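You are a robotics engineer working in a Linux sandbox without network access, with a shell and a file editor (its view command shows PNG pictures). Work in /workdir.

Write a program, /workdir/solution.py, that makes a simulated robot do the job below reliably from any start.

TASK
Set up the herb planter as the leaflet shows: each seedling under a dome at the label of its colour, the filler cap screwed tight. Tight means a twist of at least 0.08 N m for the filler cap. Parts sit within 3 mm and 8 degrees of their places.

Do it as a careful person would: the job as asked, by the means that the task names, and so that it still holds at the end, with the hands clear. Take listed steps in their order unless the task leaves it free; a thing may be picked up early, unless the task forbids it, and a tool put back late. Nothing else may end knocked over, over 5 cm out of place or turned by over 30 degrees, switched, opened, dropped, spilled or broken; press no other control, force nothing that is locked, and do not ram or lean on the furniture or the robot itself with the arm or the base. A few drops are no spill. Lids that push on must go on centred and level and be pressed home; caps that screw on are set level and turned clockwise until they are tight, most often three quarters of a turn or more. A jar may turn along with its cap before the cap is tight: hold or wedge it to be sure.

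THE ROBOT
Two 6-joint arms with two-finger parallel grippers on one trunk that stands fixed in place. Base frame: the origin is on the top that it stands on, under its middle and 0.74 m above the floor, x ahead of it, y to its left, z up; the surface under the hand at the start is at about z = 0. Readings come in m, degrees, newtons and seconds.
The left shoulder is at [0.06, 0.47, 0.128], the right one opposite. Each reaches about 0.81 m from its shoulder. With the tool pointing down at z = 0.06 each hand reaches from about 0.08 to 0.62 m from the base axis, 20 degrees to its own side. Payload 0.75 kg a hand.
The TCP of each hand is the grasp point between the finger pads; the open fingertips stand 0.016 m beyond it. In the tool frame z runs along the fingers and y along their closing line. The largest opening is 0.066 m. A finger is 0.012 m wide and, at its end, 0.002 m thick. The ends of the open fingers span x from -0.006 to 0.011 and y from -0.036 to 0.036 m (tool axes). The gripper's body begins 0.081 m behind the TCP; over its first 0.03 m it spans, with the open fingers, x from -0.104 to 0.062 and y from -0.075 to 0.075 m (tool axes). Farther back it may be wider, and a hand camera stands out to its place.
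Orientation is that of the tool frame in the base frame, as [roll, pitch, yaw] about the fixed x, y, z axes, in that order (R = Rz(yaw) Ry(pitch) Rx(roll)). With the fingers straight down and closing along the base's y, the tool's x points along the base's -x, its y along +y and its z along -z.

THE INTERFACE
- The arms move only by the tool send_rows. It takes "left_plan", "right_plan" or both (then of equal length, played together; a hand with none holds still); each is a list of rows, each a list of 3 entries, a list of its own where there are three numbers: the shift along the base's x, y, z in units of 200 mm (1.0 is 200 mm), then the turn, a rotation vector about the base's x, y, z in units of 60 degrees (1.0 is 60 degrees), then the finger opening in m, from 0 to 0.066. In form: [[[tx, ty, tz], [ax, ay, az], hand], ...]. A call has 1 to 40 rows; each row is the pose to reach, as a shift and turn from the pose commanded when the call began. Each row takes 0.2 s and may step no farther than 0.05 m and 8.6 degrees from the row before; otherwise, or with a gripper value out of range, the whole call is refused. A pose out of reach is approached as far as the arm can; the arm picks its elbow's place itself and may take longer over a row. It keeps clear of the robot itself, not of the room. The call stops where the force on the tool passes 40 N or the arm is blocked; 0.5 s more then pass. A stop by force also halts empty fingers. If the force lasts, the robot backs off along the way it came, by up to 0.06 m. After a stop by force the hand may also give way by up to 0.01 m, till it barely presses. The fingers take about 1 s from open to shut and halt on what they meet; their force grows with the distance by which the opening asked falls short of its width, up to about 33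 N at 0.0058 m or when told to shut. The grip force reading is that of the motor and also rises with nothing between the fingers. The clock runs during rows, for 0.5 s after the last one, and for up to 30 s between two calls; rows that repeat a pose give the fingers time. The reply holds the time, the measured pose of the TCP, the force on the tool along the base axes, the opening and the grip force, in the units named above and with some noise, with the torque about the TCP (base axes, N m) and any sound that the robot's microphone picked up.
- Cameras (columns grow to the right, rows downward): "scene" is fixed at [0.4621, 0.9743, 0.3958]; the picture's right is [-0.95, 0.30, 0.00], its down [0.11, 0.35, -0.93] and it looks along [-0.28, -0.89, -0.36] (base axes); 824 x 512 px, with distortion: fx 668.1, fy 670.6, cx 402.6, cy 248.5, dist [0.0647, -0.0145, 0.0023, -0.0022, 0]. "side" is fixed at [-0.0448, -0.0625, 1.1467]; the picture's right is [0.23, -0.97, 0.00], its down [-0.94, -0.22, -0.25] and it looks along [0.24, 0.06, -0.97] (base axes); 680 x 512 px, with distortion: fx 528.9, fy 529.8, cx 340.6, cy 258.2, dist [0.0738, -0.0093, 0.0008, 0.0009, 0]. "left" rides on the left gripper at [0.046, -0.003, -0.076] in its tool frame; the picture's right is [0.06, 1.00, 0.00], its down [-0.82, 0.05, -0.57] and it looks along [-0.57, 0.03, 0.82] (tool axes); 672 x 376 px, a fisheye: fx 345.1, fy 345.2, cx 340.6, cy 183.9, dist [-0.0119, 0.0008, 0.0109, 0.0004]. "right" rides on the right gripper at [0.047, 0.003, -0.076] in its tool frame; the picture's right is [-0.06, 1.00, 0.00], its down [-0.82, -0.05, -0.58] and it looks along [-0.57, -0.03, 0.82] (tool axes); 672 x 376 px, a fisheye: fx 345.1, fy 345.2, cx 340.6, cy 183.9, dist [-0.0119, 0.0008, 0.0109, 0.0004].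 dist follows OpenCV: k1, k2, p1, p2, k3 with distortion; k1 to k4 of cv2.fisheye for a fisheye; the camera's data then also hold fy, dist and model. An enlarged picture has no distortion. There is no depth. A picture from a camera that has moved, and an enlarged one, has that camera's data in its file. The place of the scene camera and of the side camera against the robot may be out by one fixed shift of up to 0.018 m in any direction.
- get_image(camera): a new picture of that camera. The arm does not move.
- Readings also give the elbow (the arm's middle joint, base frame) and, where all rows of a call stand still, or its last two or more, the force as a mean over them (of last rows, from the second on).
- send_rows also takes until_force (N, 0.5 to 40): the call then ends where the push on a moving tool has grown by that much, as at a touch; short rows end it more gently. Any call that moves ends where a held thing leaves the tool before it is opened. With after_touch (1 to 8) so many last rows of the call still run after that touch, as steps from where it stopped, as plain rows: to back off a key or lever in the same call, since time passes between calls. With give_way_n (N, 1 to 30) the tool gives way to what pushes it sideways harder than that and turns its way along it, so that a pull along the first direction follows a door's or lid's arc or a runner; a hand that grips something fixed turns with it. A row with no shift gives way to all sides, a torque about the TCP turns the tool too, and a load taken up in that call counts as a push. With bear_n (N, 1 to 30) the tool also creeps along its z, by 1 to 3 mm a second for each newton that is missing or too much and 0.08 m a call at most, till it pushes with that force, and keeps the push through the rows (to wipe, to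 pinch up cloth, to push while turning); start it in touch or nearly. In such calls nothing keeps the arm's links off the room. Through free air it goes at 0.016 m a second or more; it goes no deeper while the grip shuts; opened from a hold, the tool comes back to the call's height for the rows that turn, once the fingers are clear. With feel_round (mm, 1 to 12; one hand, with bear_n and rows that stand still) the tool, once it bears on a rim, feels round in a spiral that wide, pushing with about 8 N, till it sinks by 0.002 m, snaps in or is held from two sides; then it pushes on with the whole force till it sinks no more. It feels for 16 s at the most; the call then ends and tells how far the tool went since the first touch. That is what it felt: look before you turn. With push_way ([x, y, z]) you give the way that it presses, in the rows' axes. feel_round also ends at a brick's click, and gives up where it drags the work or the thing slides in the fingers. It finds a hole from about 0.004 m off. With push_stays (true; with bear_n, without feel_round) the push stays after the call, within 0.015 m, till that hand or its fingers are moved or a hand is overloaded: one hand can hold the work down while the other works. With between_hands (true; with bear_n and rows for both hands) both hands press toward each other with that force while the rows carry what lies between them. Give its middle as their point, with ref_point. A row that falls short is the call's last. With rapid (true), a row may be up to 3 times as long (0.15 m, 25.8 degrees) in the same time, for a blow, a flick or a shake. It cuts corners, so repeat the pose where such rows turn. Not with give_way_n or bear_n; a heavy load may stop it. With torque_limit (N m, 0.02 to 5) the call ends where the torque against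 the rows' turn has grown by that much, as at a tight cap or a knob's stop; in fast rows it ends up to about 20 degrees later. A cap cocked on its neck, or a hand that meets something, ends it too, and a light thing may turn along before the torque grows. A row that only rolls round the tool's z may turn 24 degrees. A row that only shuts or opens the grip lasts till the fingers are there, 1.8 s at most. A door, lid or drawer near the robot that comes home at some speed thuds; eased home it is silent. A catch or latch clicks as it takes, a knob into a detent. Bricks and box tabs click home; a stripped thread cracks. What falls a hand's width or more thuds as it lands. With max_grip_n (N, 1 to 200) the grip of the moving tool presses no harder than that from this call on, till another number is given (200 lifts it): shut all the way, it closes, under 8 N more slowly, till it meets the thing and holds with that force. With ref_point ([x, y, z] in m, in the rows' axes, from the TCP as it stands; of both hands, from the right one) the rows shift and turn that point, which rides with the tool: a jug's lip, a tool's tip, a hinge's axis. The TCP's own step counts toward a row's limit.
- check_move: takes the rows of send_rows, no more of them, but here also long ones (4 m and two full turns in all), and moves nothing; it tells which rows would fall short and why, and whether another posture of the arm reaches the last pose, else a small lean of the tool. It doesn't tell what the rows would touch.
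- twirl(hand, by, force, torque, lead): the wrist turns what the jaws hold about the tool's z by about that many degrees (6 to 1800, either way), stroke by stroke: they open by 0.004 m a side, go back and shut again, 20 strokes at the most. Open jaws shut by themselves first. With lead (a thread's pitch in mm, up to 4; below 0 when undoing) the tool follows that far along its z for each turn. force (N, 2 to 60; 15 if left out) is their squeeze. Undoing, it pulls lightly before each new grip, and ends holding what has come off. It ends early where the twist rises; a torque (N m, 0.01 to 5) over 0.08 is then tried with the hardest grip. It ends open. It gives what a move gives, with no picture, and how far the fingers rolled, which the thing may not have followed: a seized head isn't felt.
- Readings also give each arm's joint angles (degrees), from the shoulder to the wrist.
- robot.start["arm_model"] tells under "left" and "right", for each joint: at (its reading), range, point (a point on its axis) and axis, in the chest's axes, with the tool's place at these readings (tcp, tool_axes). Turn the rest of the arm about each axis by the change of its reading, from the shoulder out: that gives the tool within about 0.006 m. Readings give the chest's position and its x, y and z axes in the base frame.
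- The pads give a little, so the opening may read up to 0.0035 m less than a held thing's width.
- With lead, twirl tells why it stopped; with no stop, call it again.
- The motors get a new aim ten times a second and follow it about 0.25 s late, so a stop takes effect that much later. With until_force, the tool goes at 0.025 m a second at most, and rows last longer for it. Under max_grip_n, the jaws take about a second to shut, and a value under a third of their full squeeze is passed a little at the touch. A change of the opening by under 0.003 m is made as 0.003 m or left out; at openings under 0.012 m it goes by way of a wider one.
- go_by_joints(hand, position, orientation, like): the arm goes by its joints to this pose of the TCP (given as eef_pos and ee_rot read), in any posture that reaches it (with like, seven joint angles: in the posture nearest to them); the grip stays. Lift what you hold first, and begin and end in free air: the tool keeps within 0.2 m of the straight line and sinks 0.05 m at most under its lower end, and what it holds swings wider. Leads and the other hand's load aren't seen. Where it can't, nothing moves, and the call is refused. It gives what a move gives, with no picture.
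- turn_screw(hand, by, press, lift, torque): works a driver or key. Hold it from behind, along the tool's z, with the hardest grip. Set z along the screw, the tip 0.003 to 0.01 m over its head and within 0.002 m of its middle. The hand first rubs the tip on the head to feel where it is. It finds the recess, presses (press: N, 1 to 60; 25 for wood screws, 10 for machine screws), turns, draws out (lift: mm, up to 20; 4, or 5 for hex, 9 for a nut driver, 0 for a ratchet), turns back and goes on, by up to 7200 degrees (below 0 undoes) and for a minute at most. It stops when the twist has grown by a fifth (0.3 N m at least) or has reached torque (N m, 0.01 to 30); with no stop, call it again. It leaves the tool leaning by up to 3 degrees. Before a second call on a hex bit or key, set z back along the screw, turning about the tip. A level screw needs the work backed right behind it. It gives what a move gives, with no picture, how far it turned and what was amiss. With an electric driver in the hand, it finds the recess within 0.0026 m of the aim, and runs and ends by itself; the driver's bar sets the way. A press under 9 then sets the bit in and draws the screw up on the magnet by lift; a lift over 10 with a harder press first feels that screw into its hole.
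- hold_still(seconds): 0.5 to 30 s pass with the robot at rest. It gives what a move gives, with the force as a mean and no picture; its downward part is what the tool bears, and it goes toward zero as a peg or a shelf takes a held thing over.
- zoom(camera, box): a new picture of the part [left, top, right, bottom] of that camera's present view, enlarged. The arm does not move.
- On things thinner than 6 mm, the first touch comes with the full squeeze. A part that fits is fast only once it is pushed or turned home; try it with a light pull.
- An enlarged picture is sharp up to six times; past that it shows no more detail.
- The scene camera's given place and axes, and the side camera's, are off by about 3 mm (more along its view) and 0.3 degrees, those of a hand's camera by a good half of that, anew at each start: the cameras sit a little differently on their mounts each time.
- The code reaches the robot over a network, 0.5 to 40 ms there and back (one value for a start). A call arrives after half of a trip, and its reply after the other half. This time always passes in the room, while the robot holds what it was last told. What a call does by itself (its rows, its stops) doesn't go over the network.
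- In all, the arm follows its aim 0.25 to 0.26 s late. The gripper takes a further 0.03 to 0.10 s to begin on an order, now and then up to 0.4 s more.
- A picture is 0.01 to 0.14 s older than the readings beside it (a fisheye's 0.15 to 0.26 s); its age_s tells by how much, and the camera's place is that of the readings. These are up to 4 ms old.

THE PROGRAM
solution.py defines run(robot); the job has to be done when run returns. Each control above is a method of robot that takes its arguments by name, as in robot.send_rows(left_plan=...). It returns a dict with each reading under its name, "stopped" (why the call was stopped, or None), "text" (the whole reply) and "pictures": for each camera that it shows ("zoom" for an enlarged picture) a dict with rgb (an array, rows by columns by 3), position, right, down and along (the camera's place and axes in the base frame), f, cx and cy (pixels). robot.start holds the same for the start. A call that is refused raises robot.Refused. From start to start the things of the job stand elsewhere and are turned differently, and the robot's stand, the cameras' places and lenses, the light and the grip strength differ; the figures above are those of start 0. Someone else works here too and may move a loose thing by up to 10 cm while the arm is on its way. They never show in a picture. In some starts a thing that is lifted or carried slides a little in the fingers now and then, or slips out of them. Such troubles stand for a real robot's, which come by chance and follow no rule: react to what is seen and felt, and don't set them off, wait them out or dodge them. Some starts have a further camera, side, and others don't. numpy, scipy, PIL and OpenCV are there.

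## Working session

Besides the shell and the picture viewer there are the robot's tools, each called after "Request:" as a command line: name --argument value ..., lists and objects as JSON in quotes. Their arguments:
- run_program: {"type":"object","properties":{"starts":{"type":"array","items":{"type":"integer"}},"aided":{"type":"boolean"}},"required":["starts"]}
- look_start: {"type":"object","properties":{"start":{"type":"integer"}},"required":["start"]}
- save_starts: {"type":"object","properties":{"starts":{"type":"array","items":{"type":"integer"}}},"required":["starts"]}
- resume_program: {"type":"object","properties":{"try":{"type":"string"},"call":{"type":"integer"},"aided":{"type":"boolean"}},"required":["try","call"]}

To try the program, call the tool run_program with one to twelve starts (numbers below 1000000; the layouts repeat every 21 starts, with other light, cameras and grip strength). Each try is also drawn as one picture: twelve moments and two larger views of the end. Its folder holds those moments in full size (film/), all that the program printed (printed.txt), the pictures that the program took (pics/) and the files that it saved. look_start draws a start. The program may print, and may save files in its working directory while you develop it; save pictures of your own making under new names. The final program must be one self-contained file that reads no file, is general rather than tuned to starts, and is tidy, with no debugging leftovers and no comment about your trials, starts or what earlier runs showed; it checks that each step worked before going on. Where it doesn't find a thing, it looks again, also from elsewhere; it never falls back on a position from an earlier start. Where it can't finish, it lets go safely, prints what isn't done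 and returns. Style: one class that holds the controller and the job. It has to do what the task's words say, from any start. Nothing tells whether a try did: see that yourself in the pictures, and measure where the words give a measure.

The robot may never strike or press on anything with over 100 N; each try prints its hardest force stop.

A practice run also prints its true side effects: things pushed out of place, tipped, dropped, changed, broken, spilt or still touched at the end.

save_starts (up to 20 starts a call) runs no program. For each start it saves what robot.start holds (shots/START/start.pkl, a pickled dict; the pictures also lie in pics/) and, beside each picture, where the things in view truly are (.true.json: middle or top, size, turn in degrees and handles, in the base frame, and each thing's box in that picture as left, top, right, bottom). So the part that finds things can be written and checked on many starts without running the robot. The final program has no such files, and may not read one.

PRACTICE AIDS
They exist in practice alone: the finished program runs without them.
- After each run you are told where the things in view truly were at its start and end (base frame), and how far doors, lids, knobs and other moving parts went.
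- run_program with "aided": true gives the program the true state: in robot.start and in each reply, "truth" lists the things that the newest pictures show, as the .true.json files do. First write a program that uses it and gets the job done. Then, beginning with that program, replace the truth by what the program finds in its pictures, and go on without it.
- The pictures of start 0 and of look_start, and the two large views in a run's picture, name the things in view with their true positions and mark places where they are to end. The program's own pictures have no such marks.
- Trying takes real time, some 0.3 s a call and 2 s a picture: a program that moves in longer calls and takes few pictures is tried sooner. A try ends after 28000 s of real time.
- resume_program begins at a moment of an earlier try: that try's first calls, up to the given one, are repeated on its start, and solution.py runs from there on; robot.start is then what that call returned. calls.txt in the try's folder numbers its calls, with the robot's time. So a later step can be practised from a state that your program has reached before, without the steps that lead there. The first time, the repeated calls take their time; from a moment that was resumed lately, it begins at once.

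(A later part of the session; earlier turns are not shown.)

```bash
cd /workdir && cat src/e_ways.py; sed -n 1,260p src/f_planter.py
```

```text
# ------------------------------------------------------------------ how each part is found and handled

# The colour that gives a thing away, that patch's height and width (mm), and the share of its edges that must show.
CUES = {"deck": ("wood", 14, 90, 0.62), "tank": ("white", 35, 100, 0.62), "hood": ("white", 18, 30, 0.62),
        "stand": ("wood", 28, 60, 0.7), "tray": ("black", 24, 50, 0.6), "cap": ("blue", 14, 30, 0.5),
        "float": ("red", 55, 8, 0.65), "cup": ("black", 40, 50, 0.55), "dome": ("white", 66, 14, 0.65),
        "post": ("white", 80, 20, 0.55), "sleeve": ("white", 34, 30, 0.55), "leaflet": ("white", 0, 100, 0.4),
        **{herb: (herb, 46, 12, 0.5) for herb in HERBS}}
PROOF = {"post": 0.88, "tank": 0.88}  # plain shapes fit many straight edges, so more must show when they are sought
GLASS_CUE = ("glass", 30, 45)  # for a dome whose knob is underneath
# How many turns about its own z leave a thing the same; round things count as 24.
SYMMETRY = {"deck": 1, "hood": 1, "leaflet": 1, "tank": 2, "tray": 2, "post": 2, "stand": 4}
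# How far a part that fell is tipped (degrees): leaning on something, lying, and upside down.
FALLS = {"cup": (35, 72.4, 180), "dome": (35, 90, 136), "cap": (45, 90, 180), "float": (45, 96.8), "post": (45, 90),
         **{herb: (35, 81.8) for herb in HERBS}}
LOOSE = ("stand", "hood", "tray", "cap", "float", *HERBS, "cup 1", "cup 2", "cup 3", "dome 1", "dome 2", "dome 3")
# The first views of the left hand, mirrored for the right: the point (x, y) and distance (m), slant and bearing.
SURVEY = ((0.43, 0, 0.4, 20, 0), (0.25, 0, 0.36, 10, 0), (0.36, 0, 0.36, 35, 90), (0.33, 0, 0.34, 25, -45),
          *((x, y, 0.34, 25, 0) for x, y in ((0.4, 0.36), (0.26, 0.3), (0.12, 0.26), (0.54, 0.4), (0.38, 0.56))))
GRID = [(x, y, 0.03) for y in (-0.5, -0.3, -0.1, 0.1, 0.3, 0.5) for x in (0.12, 0.3, 0.48)]  # for a further search
# Wide parts hide their seats: how far under them the other hand looks, from how far, and how much it enlarges (m).
WATCH = {"deck": (0.05, 0.3, 0.3), "hood": (0.025, 0.2, 0.11)}
# How far a thing may have gone unnoticed: standing, in the fingers (tool axes), and the planter as a whole.
NUDGE, SLIP, SHOVE = spread((6, 6, 2), (2, 2, 4)), spread((3, 1, 4), (2, 6, 2)), spread((6, 6, 0.1), (0.02, 0.02, 2))
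STILL, SWAY = spread(0.4, 0.3), spread(0.1, (1.2, 1.2, 0.6))  # the same for a thing at rest; the post's play
WEIGHT = {"deck": 0.21, "hood": 0.12}  # against that of the arm; the other parts weigh next to nothing
DECK_TOP = 0.078
SAFE_HEIGHT = 0.18  # above all things; the arms keep to it while one is not found
FINGERTIP = np.array([3.5, 0, 17]) * MM
TIGHT, CAP_PITCH = 0.13, 3.3  # the twist that the cap must stand (N m), and how far it sinks in a turn (mm)


def grips_on(kind, floor, width, at=(0, 0), flipped=False, spare=True):
    """Grips on a part from above, or with flipped from its foot, at many leans: each the tool's frame in the part's
    axes, the width between the fingers, their opening before, and the point that they pinch. The fingers' ends go
    as far as height floor; width is the part's measure there along y, or along x and y if both serve (mm). A spare
    grip may lean further, and opens less."""
    steepest, margin = (90, 12 * MM) if spare else (67.5, 20 * MM)
    base, grips = frame(np.array([*at, floor]) * MM, rot([np.pi * flipped, 0, 0])), []
    end = FINGERS[0]["points"][FINGERS[0]["points"][:, 2] > -6 * MM]
    for lean in np.arange(-steepest, steepest + 1, 7.5) * DEG:
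        axes = tool_axes(0, lean)
        x, _, z = (end @ axes.T).T / MM
        back = axes[0] @ [3.5 + np.clip(lean / (8 * DEG), -2, 2), 0, 17]
        if abs(lean) > 35 * DEG:  # the fingertips must not reach the table under a part that lies on it
            back = np.sign(lean) * ((np.sign(lean) * x).max() - min(np.min(width) / 3, 6))
        for k, yaw in enumerate(np.arange(0, 360 / SYMMETRY.get(kind, 24), 180 / np.size(width)) * DEG):
            span = np.ravel(width)[-1 - k % np.size(width)] * MM
            grips.append(dict(hold=base @ frame(yaw=yaw) @ frame(np.array([-back, 0, -z.min()]) * MM, axes), width=span,
                              opening=min(WIDE_OPEN, span + margin), point=apply(base, UP * 5 * MM)))
    return grips


def handling(kind, floor, width, force, entry, rise, slack, twist=0.0, at=(0, 0)):
    """How a part is gripped and fitted. It meets its seat entry above home, where it may be slack off the middle,
    and is free at rise (all mm). Where it sticks it is twisted to and fro by twist degrees."""
    count = SYMMETRY.get(kind, 24)
    return dict(grips=grips_on(kind, floor, width, at, spare=False), force=force, entry=entry * MM, rise=rise * MM,
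                turns=joint(2, np.arange(count) * 2 * np.pi / count), slack=slack * MM, twist=twist * DEG)


HANDLING = {"float": handling("float", 69, 7.8, 25, 26, 78, 1.2),
            "deck": handling("deck", 18, 26, 200, 23, 45, 1.5, 0.4, SOCKET),
            "cap": handling("cap", 3, 33.2, 200, 6, 30, 1.2),
            "cup": handling("cup", 41.5, 51.4, 15, 10, 50, 2.0),
            "dome": handling("dome", 58.5, 14, 20, 9, 55, 1.5),
            "post": handling("post", 132, (20, 12), 200, 27, 45, 1.2, 2.0),
            "hood": handling("hood", 15.5, (34, 26), 200, 26, 42, 1.2, 2.0),
            **{herb: handling(herb, 46, 38.2, 15, 10, 58, 2.0) for herb in HERBS}}
# Further grips for parts that have fallen over.
SPARE_GRIPS = {"float": grips_on("float", 40, 7.8) + grips_on("float", 3, 23.6),
               "post": [grip for floor in (95, 60, 25) for grip in grips_on("post", floor, (20, 12))],
               "cup": grips_on("cup", 31, 43.6, flipped=True), "cap": grips_on("cap", 13, 33.2, flipped=True),
               "dome": grips_on("dome", 22, 57.4) + grips_on("dome", 20, 57.4, flipped=True)}


def seat(at, height):
    return frame(np.array([*at, height]) * MM)


def resting(kind, lean, stride):
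    """Poses of a thing on the table's origin, tipped by lean and turned in steps of stride (degrees)."""
    if not lean:
        return joint(2, np.arange(0, 360 / SYMMETRY.get(kind, 360), stride) * DEG)
    faces = [frame(R=rot([lean * DEG, 0, 0])) @ frame(yaw=spin) for spin in (0, np.pi / 2)[:1 + (kind in SYMMETRY)]]
    return np.vstack([joint(2, np.arange(0, 360 if lean < 180 else 1, stride) * DEG)
                      @ moved(T, -UP * apply(T, SHAPES[kind]["corners"])[:, 2].min()) for T in faces])


def hull_mask(view, things):
    """The pixels that things (shape, pose in the camera's axes) cover."""
    mask = np.zeros(view["rgb"].shape[:2], np.uint8)
    for model, pose in things:
        for piece in model["solids"]:
            points = apply(pose, piece["skin"])
            points = points[points[:, 2] > 0.01]
            if len(points) > 2:
                cv2.fillConvexPoly(mask, cv2.convexHull(project(view["lens"], points).astype(np.int32)), 1)
    return cv2.dilate(mask, np.ones((7, 7), np.uint8)) > 0


def on_table(points):
    return ((points[..., :2] > TABLE[0]) & (points[..., :2] < TABLE[1])).all(-1)


def on_level(view, eye, pixels, height):
    """Where the rays of pixels, from a camera at frame eye, meet a level plane."""
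    way = rays(view["lens"], pixels) @ eye[:3, :3].T
    return eye[:3, 3] + way * (eye[2, 3] - height) / np.maximum(-way[..., 2:], 1e-3)


def cue_spots(view, eye, colour, width, height, known):
    """Places at a height where a patch of a colour shows that the known things do not explain."""
    rows, columns = view["rgb"].shape[:2]
    grid = on_level(view, eye, np.stack(np.meshgrid(np.arange(2, columns, 4), np.arange(2, rows, 4)), -1), height)
    inside = on_table(grid) & (np.linalg.norm(grid - eye[:3, 3], axis=-1) < 0.62)
    patch = colour_map(view, COLOUR_ID[colour]) * ~hull_mask(view, known)
    patch *= cv2.resize(inside.astype(np.float32), (columns, rows))
    size = 0.3 * width * MM * view["lens"]["f"] / (1.15 * (eye[2, 3] - height))
    heat = cv2.GaussianBlur(patch, (0, 0), size) - 0.5 * cv2.GaussianBlur(patch, (0, 0), 3 * size)
    for _ in range(6 if width < 20 else 4):
        _, peak, _, pixel = cv2.minMaxLoc(heat)
        if peak < 0.15:
            return
        cv2.circle(heat, pixel, int(4 * size + 6), 0, -1)
        yield on_level(view, eye, pixel, height)


def sweep(view, eye, model, poses, reach):
    """Shifts each of a model's poses over the table to where its outline fits best; the best come first."""
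    stride = max(3 * MM, reach / 12)
    line_up = np.arange(-reach, reach + 1e-6, stride)
    shifts = np.stack(np.meshgrid(line_up, line_up, 0), -1).reshape(-1, 3)
    rng, lens, found = np.random.default_rng(0), view["lens"], []
    for T in poses:
        pose = inv(eye) @ T
        _, P, D, inner, outer, length = contour(model, inv(pose)[:3, 3], lens["f"])
        length = length * (inner != outer)
        if not length.any():
            continue
        pick = rng.choice(len(P), 70, p=length / length.sum())
        X = apply(pose, P[pick])
        normal = unit(project(lens, apply(pose, P[pick] + D[pick] * 1e-4)) - project(lens, X))[:, ::-1] * [-1, 1]
        gap = max(1.5, 0.8 * stride * lens["f"] / np.linalg.norm(X.mean(0)))
        score = outline_score(view, project(lens, X + (shifts @ eye[:3, :3])[:, None]), normal, inner[pick], gap)
        found.append((score.max() / len(pick), moved(T, shifts[score.argmax()])))
    return sorted(found, key=lambda entry: -entry[0])


def other_herb(view, pose, kind):
    """Whether a thing at this pose is a seedling whose band does not show its own colour."""
    if kind not in HERBS:
        return False
    eye = inv(pose)[:3, 3]
    angles = np.arctan2(eye[1], eye[0]) + np.linspace(-0.9, 0.9, 15)
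    band = np.stack([19.1 * np.cos(angles), 19.1 * np.sin(angles), np.full(15, 46.0)], 1) * MM
    pixels = project(view["lens"], apply(pose, band))[None]
    votes = [sample(colour_map(view, COLOUR_ID[herb]), pixels).mean() for herb in HERBS]
    return HERBS[np.argmax(votes)] != kind or max(votes) <= 0.35


class Planter:
    """The controller and the job.

    All that is known is kept as a tree of frames (arm bases, hands, cameras, things) with one covariance, so
    that each picture corrects both the things' places and the arms' own errors. A step that goes wrong raises
    RuntimeError; the job then looks again and tries anew.
    """

    def __init__(self, robot):
        self.robot, self.nodes, self.cov, self.arms = robot, {}, np.zeros((0, 0)), {}
        self.floor, self.labels, self.shapes = SAFE_HEIGHT, None, dict(SHAPES)
        self.gone, self.searches, self.refuted, self.done, self.trouble = set(), {}, [], [], None
        self.fixtures = [(MAST, np.eye(4))]
        for hand in HANDS:
            shoulder = frame(robot.start["chest position"] + np.array([0.06, 0.47 * SIDE[hand], 0]))
            mount = inv(read_frame(robot.start, hand)) @ camera_frame(robot.start["pictures"][hand])
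            self.arms[hand] = dict(shoulder=shoulder, mount=mount, q=np.zeros(6), error=np.zeros(18), lead=np.zeros(12),
                                   lead_cov=np.zeros((18, 18)), opening=WIDE_OPEN, gain=np.ones(3), holds=None,
                                   mishaps=[])
            self.fixtures.append((ARM_BASE, frame(shoulder[:3, 3] * [1, 1, 0])))
            self.add(hand + " base", "table", shoulder, spread((8, 2.5, 2), (0.15, 0.3, 0.01)))
            self.add(hand, hand + " base", np.eye(4), np.diag(JOINT_ERROR ** 2))
            self.add(hand + " camera", hand, mount, spread(1.9, 0.2))
        self.read(robot.start)
        for hand in HANDS:
            self.guess_command(hand)

    # -------------------------------------------------------------- what is known

    def add(self, name, parent, pose, cov, kind=None):
        """Enters a frame that rides on its parent and is known within cov."""
        if name not in self.nodes:
            size = len(self.cov)
            self.cov = np.pad(self.cov, (0, len(cov)))
            self.nodes[name] = dict(at=slice(size, size + len(cov)), J=np.eye(6))
        node = self.nodes[name]
        node.update(parent=parent, pose=pose, kind=kind, shape=self.shapes.get(kind), how=HANDLING.get(kind))
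        self.cov[node["at"]] = self.cov[:, node["at"]] = 0
        self.cov[node["at"], node["at"]] = cov

    def place(self, name):
        return np.eye(4) if name == "table" else self.place(self.nodes[name]["parent"]) @ self.nodes[name]["pose"]

    def things(self):
        """The things whose place is known."""
        return [name for name, node in self.nodes.items() if node["kind"] and self.nodes[self.root(name)]["kind"]]

    def root(self, name):
        """The thing on the table, or in a hand, that a thing rides on."""
        parent = self.nodes[name]["parent"]
        return name if parent in ("table", *HANDS) else self.root(parent)

    def loose(self, name):
        """Whether a thing stands on the table, or has been set in its place and bears nothing."""
        bears = any(node["parent"] == name for node in self.nodes.values())
        return self.nodes[name]["parent"] == "table" or name in self.done and not bears

    def relation(self, a, b):
        """The pose of b in a's axes, and how it changes with the errors of all frames."""
        T, H = self.place(b), np.zeros((6, len(self.cov)))
        for name, sign in ((a, -1), (b, 1)):
            while name != "table":
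                node = self.nodes[name]
                H[:, node["at"]] += sign * adjoint(inv(T) @ self.place(name)) @ node["J"]
                name = node["parent"]
        return inv(self.place(a)) @ T, H

    def attach(self, name, parent):
        """Lets a thing ride on another from now on."""
        node = self.nodes[name]
        node["pose"], H = self.relation(parent, name)
        node["parent"] = parent
        self.cov[node["at"]] = H @ self.cov
        self.cov[:, node["at"]] = self.cov @ H.T

    def turn_frame(self, name, angle):
        """Turns the frame of a thing that looks the same either way."""
        node, A = self.nodes[name], adjoint(frame(yaw=-angle))
        node["pose"] = node["pose"] @ frame(yaw=angle)
        self.cov[node["at"]] = A @ self.cov[node["at"]]
        self.cov[:, node["at"]] = self.cov[:, node["at"]] @ A.T

    def loosen(self, name, cov):
        at = self.nodes[name]["at"]
        self.cov[at, at] += cov

    def correct(self, change):
        for name, node in self.nodes.items():
            if name in self.arms:
                self.arms[name]["error"] += change[node["at"]]
                self.pose_hand(name)
            else:
                node["pose"] = node["pose"] @ step(change[node["at"]])

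    def observe(self, a, b, info, vector):
        """Takes in a measurement of b's motion against a, given as information matrix and vector."""
        before, total = self.relation(a, b)[0], np.zeros(len(self.cov))
        for _ in range(3):
            T, H = self.relation(a, b)
            gain = self.cov @ H.T @ np.linalg.inv(np.eye(6) + info @ H @ self.cov @ H.T)
            change = gain @ (vector - info @ (motion(before, T) - H @ total)) - total
            self.correct(change)
            total += change
            if np.abs(change).max() < 2e-3:
                break
        self.cov -= gain @ info @ H @ self.cov
        self.cov = (self.cov + self.cov.T) / 2

    def constrain(self, a, b, rows, offsets, deviations):
        """Takes in that b's motion against a, along each of rows, is about that offset."""
        weighted = np.array(rows, float).T / np.square(deviations)
        self.observe(a, b, weighted @ rows, weighted @ offsets)

    def doubt(self, a, b):
        """The greatest standard deviation of b's origin against a across b's z, and its bearing."""
        H = self.relation(a, b)[1][:2]
        values, axes = np.linalg.eigh(H @ self.cov @ H.T)
        x, y = self.place(b)[:2, :2] @ axes[:, 1]
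        return np.sqrt(values[1]), np.arctan2(y, x)

    def slip(self, name):
        """How far a held part may slide between the fingertips and swing about them, in its own axes."""
        tool = inv(self.nodes[name]["pose"])
        return centred(SLIP, apply(tool, FINGERTIP), tool[:3, :3])

    def nudge(self, name):
        """How far a standing or lying thing may have gone unnoticed, in its own axes."""
        return centred(NUDGE, (0, 0, 0), self.place(name)[:3, :3].T)

    def pose_hand(self, hand):
        arm, node = self.arms[hand], self.nodes[hand]
        offset, sag, play = arm["error"].reshape(3, 6)
        arm["bias"] = offset + sag * arm["lever"] + play
        node["pose"], J = forward(arm["q"] + arm["bias"])
        node["J"] = np.hstack([J, J * arm["lever"], J])

    def read(self, reply):
        """Takes in the readings; what was known of a joint's play fades as the joint turns."""
        for hand, arm in self.arms.items():
            arm["tool"] = read_frame(reply, hand)
            q = inverse(inv(arm["shoulder"]) @ arm["tool"])
            kept = np.exp(-np.maximum(np.abs(q - arm["q"]) - 0.1 * DEG, 0) / (4 * DEG))
            at = np.arange(12, 18) + self.nodes[hand]["at"].start
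            self.cov[at] *= kept[:, None]
            self.cov[:, at] *= kept
            self.cov[at, at] += (1 - kept ** 2) * JOINT_ERROR[12:] ** 2
            arm["error"][12:] *= kept
            arm.update(q=q, lever=leverage(q), width=reply[hand + "_grip_width"])
            self.pose_hand(hand)

    # -------------------------------------------------------------- room to move

    def posture(self, hand, tools):
        """The joint readings at which the tool truly is at these frames."""
        return inverse(inv(self.place(hand + " base")) @ tools) - self.arms[hand]["bias"]

    def body(self, hand, q):
        """The frames of upper arm, forearm and tool at these joint readings."""
        frames = links(q + self.arms[hand]["bias"])
        return [self.place(hand + " base") @ frames[k] for k in (1, 2, -1)]

    def arm_shapes(self, hand):
        upper, fore, tool = self.body(hand, self.arms[hand]["q"])
        fingers = [(finger, tool @ T) for finger, T in finger_frames(self.arms[hand]["width"])]
        return [(LINK, upper), (LINK, fore), (PALM, tool)] + fingers

    def standing(self, without=()):
        return [(self.nodes[name]["shape"], self.place(name)) for name in self.things() if name not in without]

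    def bulk(self, without):
        """All that is in the way but one thing; a lost thing counts as being where it was last."""
        return [(node["shape"], self.place(name)) for name, node in self.nodes.items()
                if node["shape"] and name != without] + self.fixtures

    def room(self, hand, q):
        """At each of these postures, how near the arm and its load come to each obstacle, and last to the floor."""
        arm = self.arms[hand]
        points = hand_points(arm["width"])
        if arm["holds"]:
            node = self.nodes[arm["holds"]]
            points = np.vstack([points, apply(node["pose"], node["shape"]["points"])])
        _, fore, tool = self.body(hand, q)
        points = np.concatenate([carried(tool, points), carried(fore, LINK["points"])], -2)
        return np.concatenate([gaps(points, self.bulk(arm["holds"]) + self.arm_shapes(OTHER[hand])),
                               points[..., 2:].min(-2) - self.floor], -1)

    def route(self, hand, goal, effort=0):
        """The postures to pass on the way to goal, and what share of the wanted room that way lacks. If no plain
        way is free, that many bends of the best one are tried."""
        start, rng = self.arms[hand]["q"], np.random.default_rng(0)
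        first, last = self.room(hand, np.array([start, goal]))
        widening = np.r_[np.full(len(first) - 1, 0.15), 0.3]

        def lack(via):
            path = np.vstack([np.linspace(a, b, 2 + int(np.abs(b - a) @ SWING / 0.02))
                              for a, b in zip([start, *via], [*via, goal])])
            gone = np.r_[0, np.cumsum(np.abs(np.diff(path, axis=0)) @ SWING)][:, None]
            wanted = np.minimum(np.minimum(first + widening * gone, last + widening * (gone[-1] - gone)) - 0.003, 0.025)
            return ((wanted - self.room(hand, path)) / np.maximum(wanted, 0.006)).max()

        ways = [[raised(start, height, radius), raised(goal, height, radius)]
                for height, radius in ((0.25, 1), (0.32, 1), (0.39, 1), (0.32, 0.36), (0.45, 0.33), (0.45, 0.22))]
        best, least = [], lack([])
        for k in range(len(ways) + effort):
            if least <= 0:
                break
            if k < len(ways):
                via = ways[k]
            else:
                bend = rng.standard_normal((2, 6)) * rng.choice([0, 0.03, 0.08], (2, 1)) / SWING
                via = np.clip((best if len(best) else ways[0]) + bend, JOINT_LOW + 3 * DEG, JOINT_HIGH - 3 * DEG)
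            lacking = lack(via)
            if lacking < least:
                best, least = via, lacking
        return [*best, goal], least

    # -------------------------------------------------------------- moving

    def call(self, control, **arguments):
        try:
            reply = getattr(self.robot, control)(**arguments)
        except self.robot.Refused as refusal:
            raise RuntimeError(f"{control} was refused: {refusal}") from None
        if "left_eef_pos" in reply:
            self.read(reply)
        return reply

    def leads(self, hand, q):
        """How far each joint's command must lead it to bear its load, and how much further to turn it."""
        arm = self.arms[hand]
        load = leverage(q) * (1 + (WEIGHT.get(arm["holds"], 0.02) if arm["holds"] else 0))
        return SAG[0] + SAG[1] * load + arm["lead"][:6], FRICTION[0] + FRICTION[1] * np.abs(load) + arm["lead"][6:]

    def guess_command(self, hand):
        """Rows count from the commanded pose, which is not told: at the start and after a stop it is guessed."""
        arm = self.arms[hand]
        arm["command"], J = forward(arm["q"] + 0.7 * self.leads(hand, arm["q"])[0])
        J[:3] = arm["command"][:3, :3] @ J[:3]
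        arm["lead_cov"] = np.diag(np.r_[np.zeros(6), LEAD_ERROR] ** 2)
        arm["lead_cov"][:6, :6] = (J * (np.array([0.2, 0.5, 0.3, 0.2, 0.25, 0.3]) * DEG) ** 2) @ J.T

    def learn_leads(self, hand, turned, missed, way):
        """Corrects the commanded pose and the leads by what the joints that were led fell short in free air."""
        arm, led = self.arms[hand], way != 0
        kept = np.r_[np.ones(6), np.full(12, np.exp(-np.abs(turned) @ SWING / 0.4))]
        arm["lead"] *= kept[6:]
        cov = arm["lead_cov"] * np.outer(kept, kept) + np.diag((1 - kept ** 2) * np.r_[np.zeros(6), LEAD_ERROR] ** 2)
        T, J = forward(arm["q"])
        to_joints = np.linalg.inv(np.vstack([T[:3, :3] @ J[:3], J[3:]]))[led]
        H = np.hstack([-to_joints, np.eye(6)[led], np.diag(way)[led]])
        expected = H @ cov @ H.T + to_joints @ spread(0.55, 0.15) @ to_joints.T + np.eye(led.sum()) * (0.04 * DEG) ** 2
        expected *= max(1, missed[led] @ np.linalg.solve(expected, missed[led]) / 20)
        gain = cov @ H.T @ np.linalg.inv(expected)
        change = gain @ missed[led]
        arm["command"] = moved(arm["command"], change[:3]) @ frame(R=rot(change[3:6]))
        arm["lead"] += change[6:]
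        arm["lead_cov"] = cov - gain @ H @ cov

    def send(self, hand, aims, **options):
        """Commands joint angles one after the other, as rows of the tool's poses; returns the last reply."""
```

```bash
cd /workdir && sed -n 260,555p src/f_planter.py
```

```text
        """Commands joint angles one after the other, as rows of the tool's poses; returns the last reply."""
        arm, tools = self.arms[hand], []
        for before, aim in zip([inverse(arm["command"]), *aims], aims):
            d = motion(*links(np.array([before, aim]))[-1])
            count = int(max(np.linalg.norm(d[:3]) / 0.042, np.linalg.norm(d[3:]) / (7.8 * DEG))) + 1
            tools += list(links(np.linspace(before, aim, count + 1)[1:])[-1])
        while tools:
            origin, rows = arm["command"], []
            while tools and len(rows) < 40:
                turn = rotvec(tools[0][:3, :3] @ origin[:3, :3].T)
                if np.linalg.norm(turn) > 160 * DEG:
                    break
                arm["command"] = tools.pop(0)
                shift = (arm["command"] - origin)[:3, 3]
                rows.append([(shift / 0.2).tolist(), (turn / (60 * DEG)).tolist(), arm["opening"]])
            reply = self.call("send_rows", **{hand + "_plan": rows}, **options)
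            if reply["stopped"] or "out of reach" in reply["text"]:
                self.guess_command(hand)
                if "torque_limit" in options and "torque" in str(reply["stopped"]):
                    return reply
                if "force" in str(reply["stopped"]):
                    self.bumped(hand)
                raise RuntimeError(f"the {hand} arm was stopped: {reply['stopped'] or 'out of reach'}")
        return reply

    def bumped(self, hand):
        """Notes that the things near a hand may have been shoved, so that they are found anew."""
        points = apply(self.place(hand), hand_points(self.arms[hand]["width"]))
        near = {self.root(name) for name, gap in zip(self.things(), gaps(points, self.standing())) if gap < 0.035}
        self.gone |= near - {"leaflet", self.arms[hand]["holds"]}

    def follow(self, hand, path, free=True, **options):
        """Moves through postures, leading each joint; in free air it learns from where the arm comes to rest."""
        start = reached = self.arms[hand]["q"]
        way, aims = np.zeros(6), []
        for q in path:
            turning = np.abs(q - reached) > 0.025 * DEG
            way, reached = np.where(turning, np.sign(q - reached), way), np.where(turning, q, reached)
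            sag, friction = self.leads(hand, reached)
            aims.append(reached + sag + way * friction)
        reply = self.send(hand, aims + [aims[-1], aims[-1], aims[-1] - way * friction * EASE_OFF], **options)
        if free and way.any():
            self.learn_leads(hand, reached - start, reached - self.arms[hand]["q"], way)
        return reply

    def travel(self, hand, goal):
        """Goes to a posture, over and round what is in the way."""
        corners, lacking = self.route(hand, goal, effort=120)
        if lacking > 0.5:
            raise RuntimeError(f"no free way for the {hand} arm")
        path, last = [], self.arms[hand]["q"]
        for corner in corners:
            turn = np.abs(corner - last)
            if turn.max() > 0.02 * DEG or corner is corners[-1]:
                steps = max(turn @ SWING / 0.05, np.sqrt(turn @ SWING / 0.005), turn.max() / (7 * DEG))
                path += [last + (corner - last) * share for share in eased(steps)]
                last = corner
        self.follow(hand, path)

    def steer(self, hand, goal, free=True):
        """Takes the tool straight to a frame nearby."""
        start = self.place(hand)
        d = motion(start, goal)
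        shares = eased(max(np.linalg.norm(d[:3]) / 0.012, np.linalg.norm(d[3:]) / (5 * DEG)))
        self.follow(hand, self.posture(hand, np.array([start @ step(d * share) for share in shares])), free)

    def settle(self, hand, goal, sideways, upward, tip=(0, 0, 0), free=True):
        """Steers to a frame till a point that rides on the tool is that near its place; returns what is missing."""
        before = 0
        for lenience in 1 + np.arange(6) / 4:
            self.steer(hand, goal, free)
            missing = apply(goal, tip) - apply(self.place(hand), tip)
            there = np.linalg.norm(missing[:2]) < sideways * lenience and abs(missing[2]) < upward * lenience
            blocked = not free and (missing[2] < -0.007 or max(missing[2], before) < -0.003)
            if there or blocked:
                break
            before = missing[2]
        return missing

    def grip(self, hand, opening, **options):
        """Opens or shuts the fingers, with the push taken off the joints."""
        arm = self.arms[hand]
        arm["opening"] = float(opening)
        self.send(hand, [arm["q"] + self.leads(hand, arm["q"])[0]] * (4 if opening else 9), **options)

    def park(self, hand):
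        home = self.posture(hand, frame([0.28, 0.44 * SIDE[hand], 0.3], tool_axes(0)))
        if np.abs(home - self.arms[hand]["q"]).max() > 8 * DEG:
            self.travel(hand, home)

    def make_way(self, hand):
        """Parks the other arm, and this one first if it bars that."""
        try:
            self.park(OTHER[hand])
        except RuntimeError:
            self.park(hand)
            self.park(OTHER[hand])

    # -------------------------------------------------------------- looking

    def look(self, hand, point=None, span=0.1):
        """A picture of the hand's camera; with a point, an enlarged one of that much around it."""
        arm = self.arms[hand]
        if point is None:
            picture = self.call("get_image", camera=hand)["pictures"][hand]
            gain = table_gain(picture["rgb"])
            arm["gain"] = arm["gain"] if gain is None else gain
        else:
            lens = self.robot.start["pictures"][hand]
            point, size = apply(inv(self.place(hand + " camera")), point), np.array(lens["rgb"].shape[1::-1])
            half = np.clip(span / 2 * lens["f"] / np.linalg.norm(point), 45, 180)
            middle = np.clip(project(lens, point), half, size - half)
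            box = [int(value) for value in (*(middle - half), *(middle + half))]
            picture = self.call("zoom", camera=hand, box=box)["pictures"]["zoom"]
        return dict(rgb=(picture["rgb"] * arm["gain"]).astype(np.float32), glare=250 * arm["gain"], maps={},
                    lens=picture, hand=hand, blur=1.0 if point is None else 1.5,
                    turn=inv(camera_frame(picture)) @ arm["tool"] @ arm["mount"])

    def eye(self, view):
        return self.place(view["hand"] + " camera") @ inv(view["turn"])

    def in_sight(self, view, things):
        """Of things (shape, place), those that a view may show, with their poses in its axes."""
        into, lens, near = inv(self.eye(view)), view["lens"], []
        field = np.hypot(lens["cx"], lens["cy"]) / lens["f"]
        for model, T in things:
            middle = apply(into @ T, model["middle"])
            distance, radius = np.linalg.norm(middle), model["radius"]
            if distance < radius or np.arccos(middle[2] / distance) < field + np.arcsin(radius / distance):
                near.append((model, into @ T))
        return near

    def robot_shapes(self, view):
        return self.fixtures + self.arm_shapes(OTHER[view["hand"]]) + self.arm_shapes(view["hand"])[-2:]

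    def measure(self, view, name, leeway=STILL):
        """Fits a thing in a view, allowing for that much more than is known of its place."""
        T, H = self.relation(view["hand"] + " camera", name)
        others = self.in_sight(view, self.standing([name]) + self.robot_shapes(view) + [(WALLS, np.eye(4))])
        known = H @ self.cov @ H.T
        found = fit(view, self.nodes[name]["shape"], view["turn"] @ T, known + leeway, others)
        if found is None or found["due"] < 14:
            return None
        soften = np.linalg.inv(np.eye(6) + 0.12 * found["info"] @ spread(0.15, 0.08)) * 0.12
        info, vector = soften @ found["info"], soften @ found["vector"]
        surprise = vector @ (np.linalg.solve(info + np.linalg.inv(spread(40, 30)), vector)
                             - np.linalg.solve(np.eye(6) + known @ info, known @ vector))
        return dict(found, info=info, vector=vector, surprise=surprise,
                    good=found["share"] > CUES[self.nodes[name]["kind"]][3])

    def track(self, view, name, leeway=None):
        """Corrects a thing's place from a view: True if it is seen, False if it is not where it should show, and
        None if the view does not show that place. With leeway it may have moved by that much."""
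        found = self.measure(view, name)
        if found and leeway is not None:
            farther = self.measure(view, name, leeway)
            if farther and farther["share"] > found["share"] + 0.08:
                found = farther
        if not found or not found["good"]:
            if found and found["share"] < 0.2 and found["shown"] > 0.7 and self.loose(name):
                self.gone.add(name)
            return found and False
        self.gone.discard(name)
        if found["surprise"] > 22:
            if leeway is None:
                return False
            self.loosen(name, leeway)
        self.observe(view["hand"] + " camera", name, found["info"], found["vector"])
        return True

    def find_tips(self, view):
        """Corrects the camera's place on the hand from the open fingertips."""
        T, H = self.relation(view["hand"] + " camera", view["hand"])
        found = fit(view, TIPS, view["turn"] @ T, H @ self.cov @ H.T + spread(0.3, 0.05))
        if found and found["share"] > 0.75:
            soften = np.linalg.inv(np.eye(6) + 0.3 * found["info"] @ spread((0.3, 0.2, 0.5), 0.2)) * 0.3
            self.observe(view["hand"] + " camera", view["hand"], soften @ found["info"], soften @ found["vector"])

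    def viewpoint(self, hand, point, distance, slant, bearing, about):
        """A posture from which the camera sees a point past all things but those that the look is about, as near
        to that distance, that slant from upright and that bearing as it can."""
        yaws, slants, distances = [a.ravel() for a in np.meshgrid(
            np.arange(24) * 15 * DEG, np.arange(-35, 76, 10) * DEG, distance * np.array([0.8, 1, 1.25, 1.6, 2.1]))]
        sights = np.stack([np.sin(slants) * np.cos(yaws), np.sin(slants) * np.sin(yaws), -np.cos(slants)], 1)
        eyes = point - sights * distances[:, None]
        tools = joint(2, yaws) @ joint(1, SIGHT - slants) @ frame(R=tool_axes(0))
        tools[:, :3, 3] = eyes - tools[:, :3, :3] @ self.nodes[hand + " camera"]["pose"][:3, 3]
        q = self.posture(hand, tools)
        cost = (strain(q) + 4 * np.log(distances / distance) ** 2 + ((np.abs(slants) - slant) / (25 * DEG)) ** 2
                + 0.6 * np.abs(q - self.arms[hand]["q"]) @ SWING)
        if bearing is not None:
            cost += 2 * np.sin(yaws - bearing) ** 2
        order = np.argsort(cost)[:np.isfinite(cost).sum()]
        screens = self.standing(about) + self.fixtures + self.arm_shapes(OTHER[hand])
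        for some in np.array_split(order, len(order) // 25 + 1) if len(order) else ():
            lines = eyes[some, None] + (point - eyes[some, None]) * np.linspace(0, 0.9, 30)[:, None]
            for k in some[(self.room(hand, q[some]).min(-1) > 0.03) & (clearance(lines, screens) > 0.008)][:4]:
                if self.route(hand, q[k])[1] < 0.2:
                    return q[k]
        raise RuntimeError("no place to look from")

    def inspect(self, hand, point, distance, slant=25 * DEG, bearing=None, about=()):
        """Goes to where the hand's camera sees a point, and takes a picture."""
        posture = self.viewpoint(hand, np.array(point, float), distance, slant, bearing, about)
        self.arms[hand]["opening"] = WIDE_OPEN
        self.travel(hand, posture)
        return self.look(hand)

    def nearer_hand(self, point):
        """The empty hand on a point's side, with the other arm out of its way."""
        hand = min(HANDS, key=lambda hand: (bool(self.arms[hand]["holds"]), -SIDE[hand] * point[1]))
        self.make_way(hand)
        return hand

    # -------------------------------------------------------------- planning

    def shyness(self, hand, q):
        """A cost for postures that the robot, going by its readings, would find too near its body, and for those
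        like one in which the present step has gone wrong."""
        tools = self.arms[hand]["shoulder"] @ links(q)[-1]
        cost = crowding(clearance(carried(tools, hand_points(WIDE_OPEN)), self.fixtures), 13 * MM, 25 * MM)
        for T in self.arms[hand]["mishaps"]:
            alike = np.exp(2 * (tools[:, :3, :3] * T[:3, :3]).sum((1, 2)) - 6)
            cost += 0.6 * alike * (np.linalg.norm(tools[:, :3, 3] - T[:3, 3], axis=1) < 0.12)
        return cost

    def grip_costs(self, hand, name, poses, careful, grips=None):
        """The cost of each grip (or of the one it has), and the best turn for it, on a part at each of these poses."""
        node, how = self.nodes[name], self.nodes[name]["how"]
        grips = grips or [dict(node["grip"], hold=inv(node["pose"]))]
        openings = np.array([grip["opening"] for grip in grips])
        tools = poses[:, None, None] @ how["turns"] @ np.array([grip["hold"] for grip in grips])[:, None]
        costs, palm = np.full(tools.shape[:3], np.inf), tools[..., 2, :3] @ PALM["corners"].T + tools[..., 2, 3:]
        able = np.nonzero((palm.min(-1) > 5 * MM) & (np.abs(tools[..., 2, 1]) < 0.55))
        tools = tools[able]
        q, slant = self.posture(hand, tools), np.arccos(np.clip(-tools[:, 2, 2], -1, 1))
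        cost = (strain(q) + 0.5 * strain(self.posture(hand, frame(UP * how["rise"]) @ tools)) + 0.1 * np.abs(q[:, 5])
                + (slant / (40 * DEG)) ** 2 + (slant / (60 * DEG)) ** 6
                + 0.3 * (tools[:, 2, 0] < -0.1) + (tools[:, 2, 1] / 0.25) ** 2)
        for k, pose in enumerate(poses) if careful else ():
            some, others = (able[0] == k) & np.isfinite(cost), self.bulk(name)
            if some.any():
                gape = tools[some, None, :3, 1] * openings[able[1][some], None, None] / 2
                fingers = np.hstack([carried(tools[some], finger["points"]) + side * gape
                                     for finger, side in zip(FINGERS, (1, -1))])
                forearms = self.body(hand, q[some])[1]
                rest = np.hstack([carried(tools[some], PALM["points"]), carried(forearms, LINK["points"])])
                cost[some] += (crowding(headroom(fingers, others), 0.3 * MM, 6 * MM) + self.shyness(hand, q[some])
                               + crowding(headroom(rest, others + [(node["shape"], pose)]), 5 * MM, 25 * MM))
        costs[able] = cost
        return costs.min(-1), costs.argmin(-1)

    def free_spots(self, name, margin=0.02):
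        """Poses on the table, that far from all else, where a part could be stood or, if it is tipped, laid."""
        node = self.nodes[name]
        shifts = np.array([frame([x, y, 0]) for x in np.arange(0.08, 0.58, 0.03) for y in np.arange(-0.45, 0.46, 0.03)])
        spots = (shifts[:, None] @ resting(node["kind"], 0, 15)).reshape(-1, 4, 4)
        if node["kind"] in FALLS and tilt(self.place(name)) > 20 * DEG:
            lying = (shifts[:, None] @ resting(node["kind"], FALLS[node["kind"]][1], 30)).reshape(-1, 4, 4)
            spots = np.vstack([spots, lying[::7]])
        points = node["shape"]["points"]
        points = points[np.unique((points / 0.025).round(), axis=0, return_index=True)[1]]
        return spots[clearance(carried(spots, points), self.bulk(name)) > margin]

    def plan(self, name, goal):
        """How to take a part to its goal, or else to a spot on the table that brings it nearer to that: cost, hand,
        grip and that spot. A part that has fallen over may need two such stops."""
        node, tipped = self.nodes[name], tilt(self.place(name)) > 20 * DEG
        grips = node["how"]["grips"] + SPARE_GRIPS.get(node["kind"], []) * int(tipped)

        def costs(poses, careful):
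            return np.stack([self.grip_costs(hand, name, poses, careful, grips) for hand in HANDS], 2)

        (here, onward), (turns, _) = costs(np.array([self.place(name), goal]), True)

        def way(cost, spot=None):
            side, k = np.unravel_index(cost.argmin(), cost.shape)
            hold = node["how"]["turns"][int(turns[side, k])] @ grips[k]["hold"]
            return dict(cost=cost.min(), hand=HANDS[side], grip=dict(grips[k], hold=hold), spot=spot)

        def by_way_of(spot_costs):
            return here + spot_costs + RELAY_COST + (spot_costs + onward).min((-2, -1), keepdims=True)

        best = way(here + onward)
        spots = self.free_spots(name) if best["cost"] > RELAY_COST + 1 else ()
        if len(spots):
            rough = np.concatenate([costs(some, False)[0] for some in np.array_split(spots, len(spots) // 200 + 1)])
            if tipped:
                onward = np.minimum(onward, rough[spots[:, 2, 2] > 0.99].min(0, initial=np.inf) + RELAY_COST + 1)
            hopes = by_way_of(rough).min((1, 2))
            order = np.argsort(hopes)
            for k in (*order[:45], *order[spots[order, 2, 2] < 0.99][:25]):
                if hopes[k] < best["cost"] - 0.3:
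                    option = way(by_way_of(costs(spots[k:k + 1], True)[0, 0]), spots[k])
                    best = option if option["cost"] < best["cost"] else best
        return best
```

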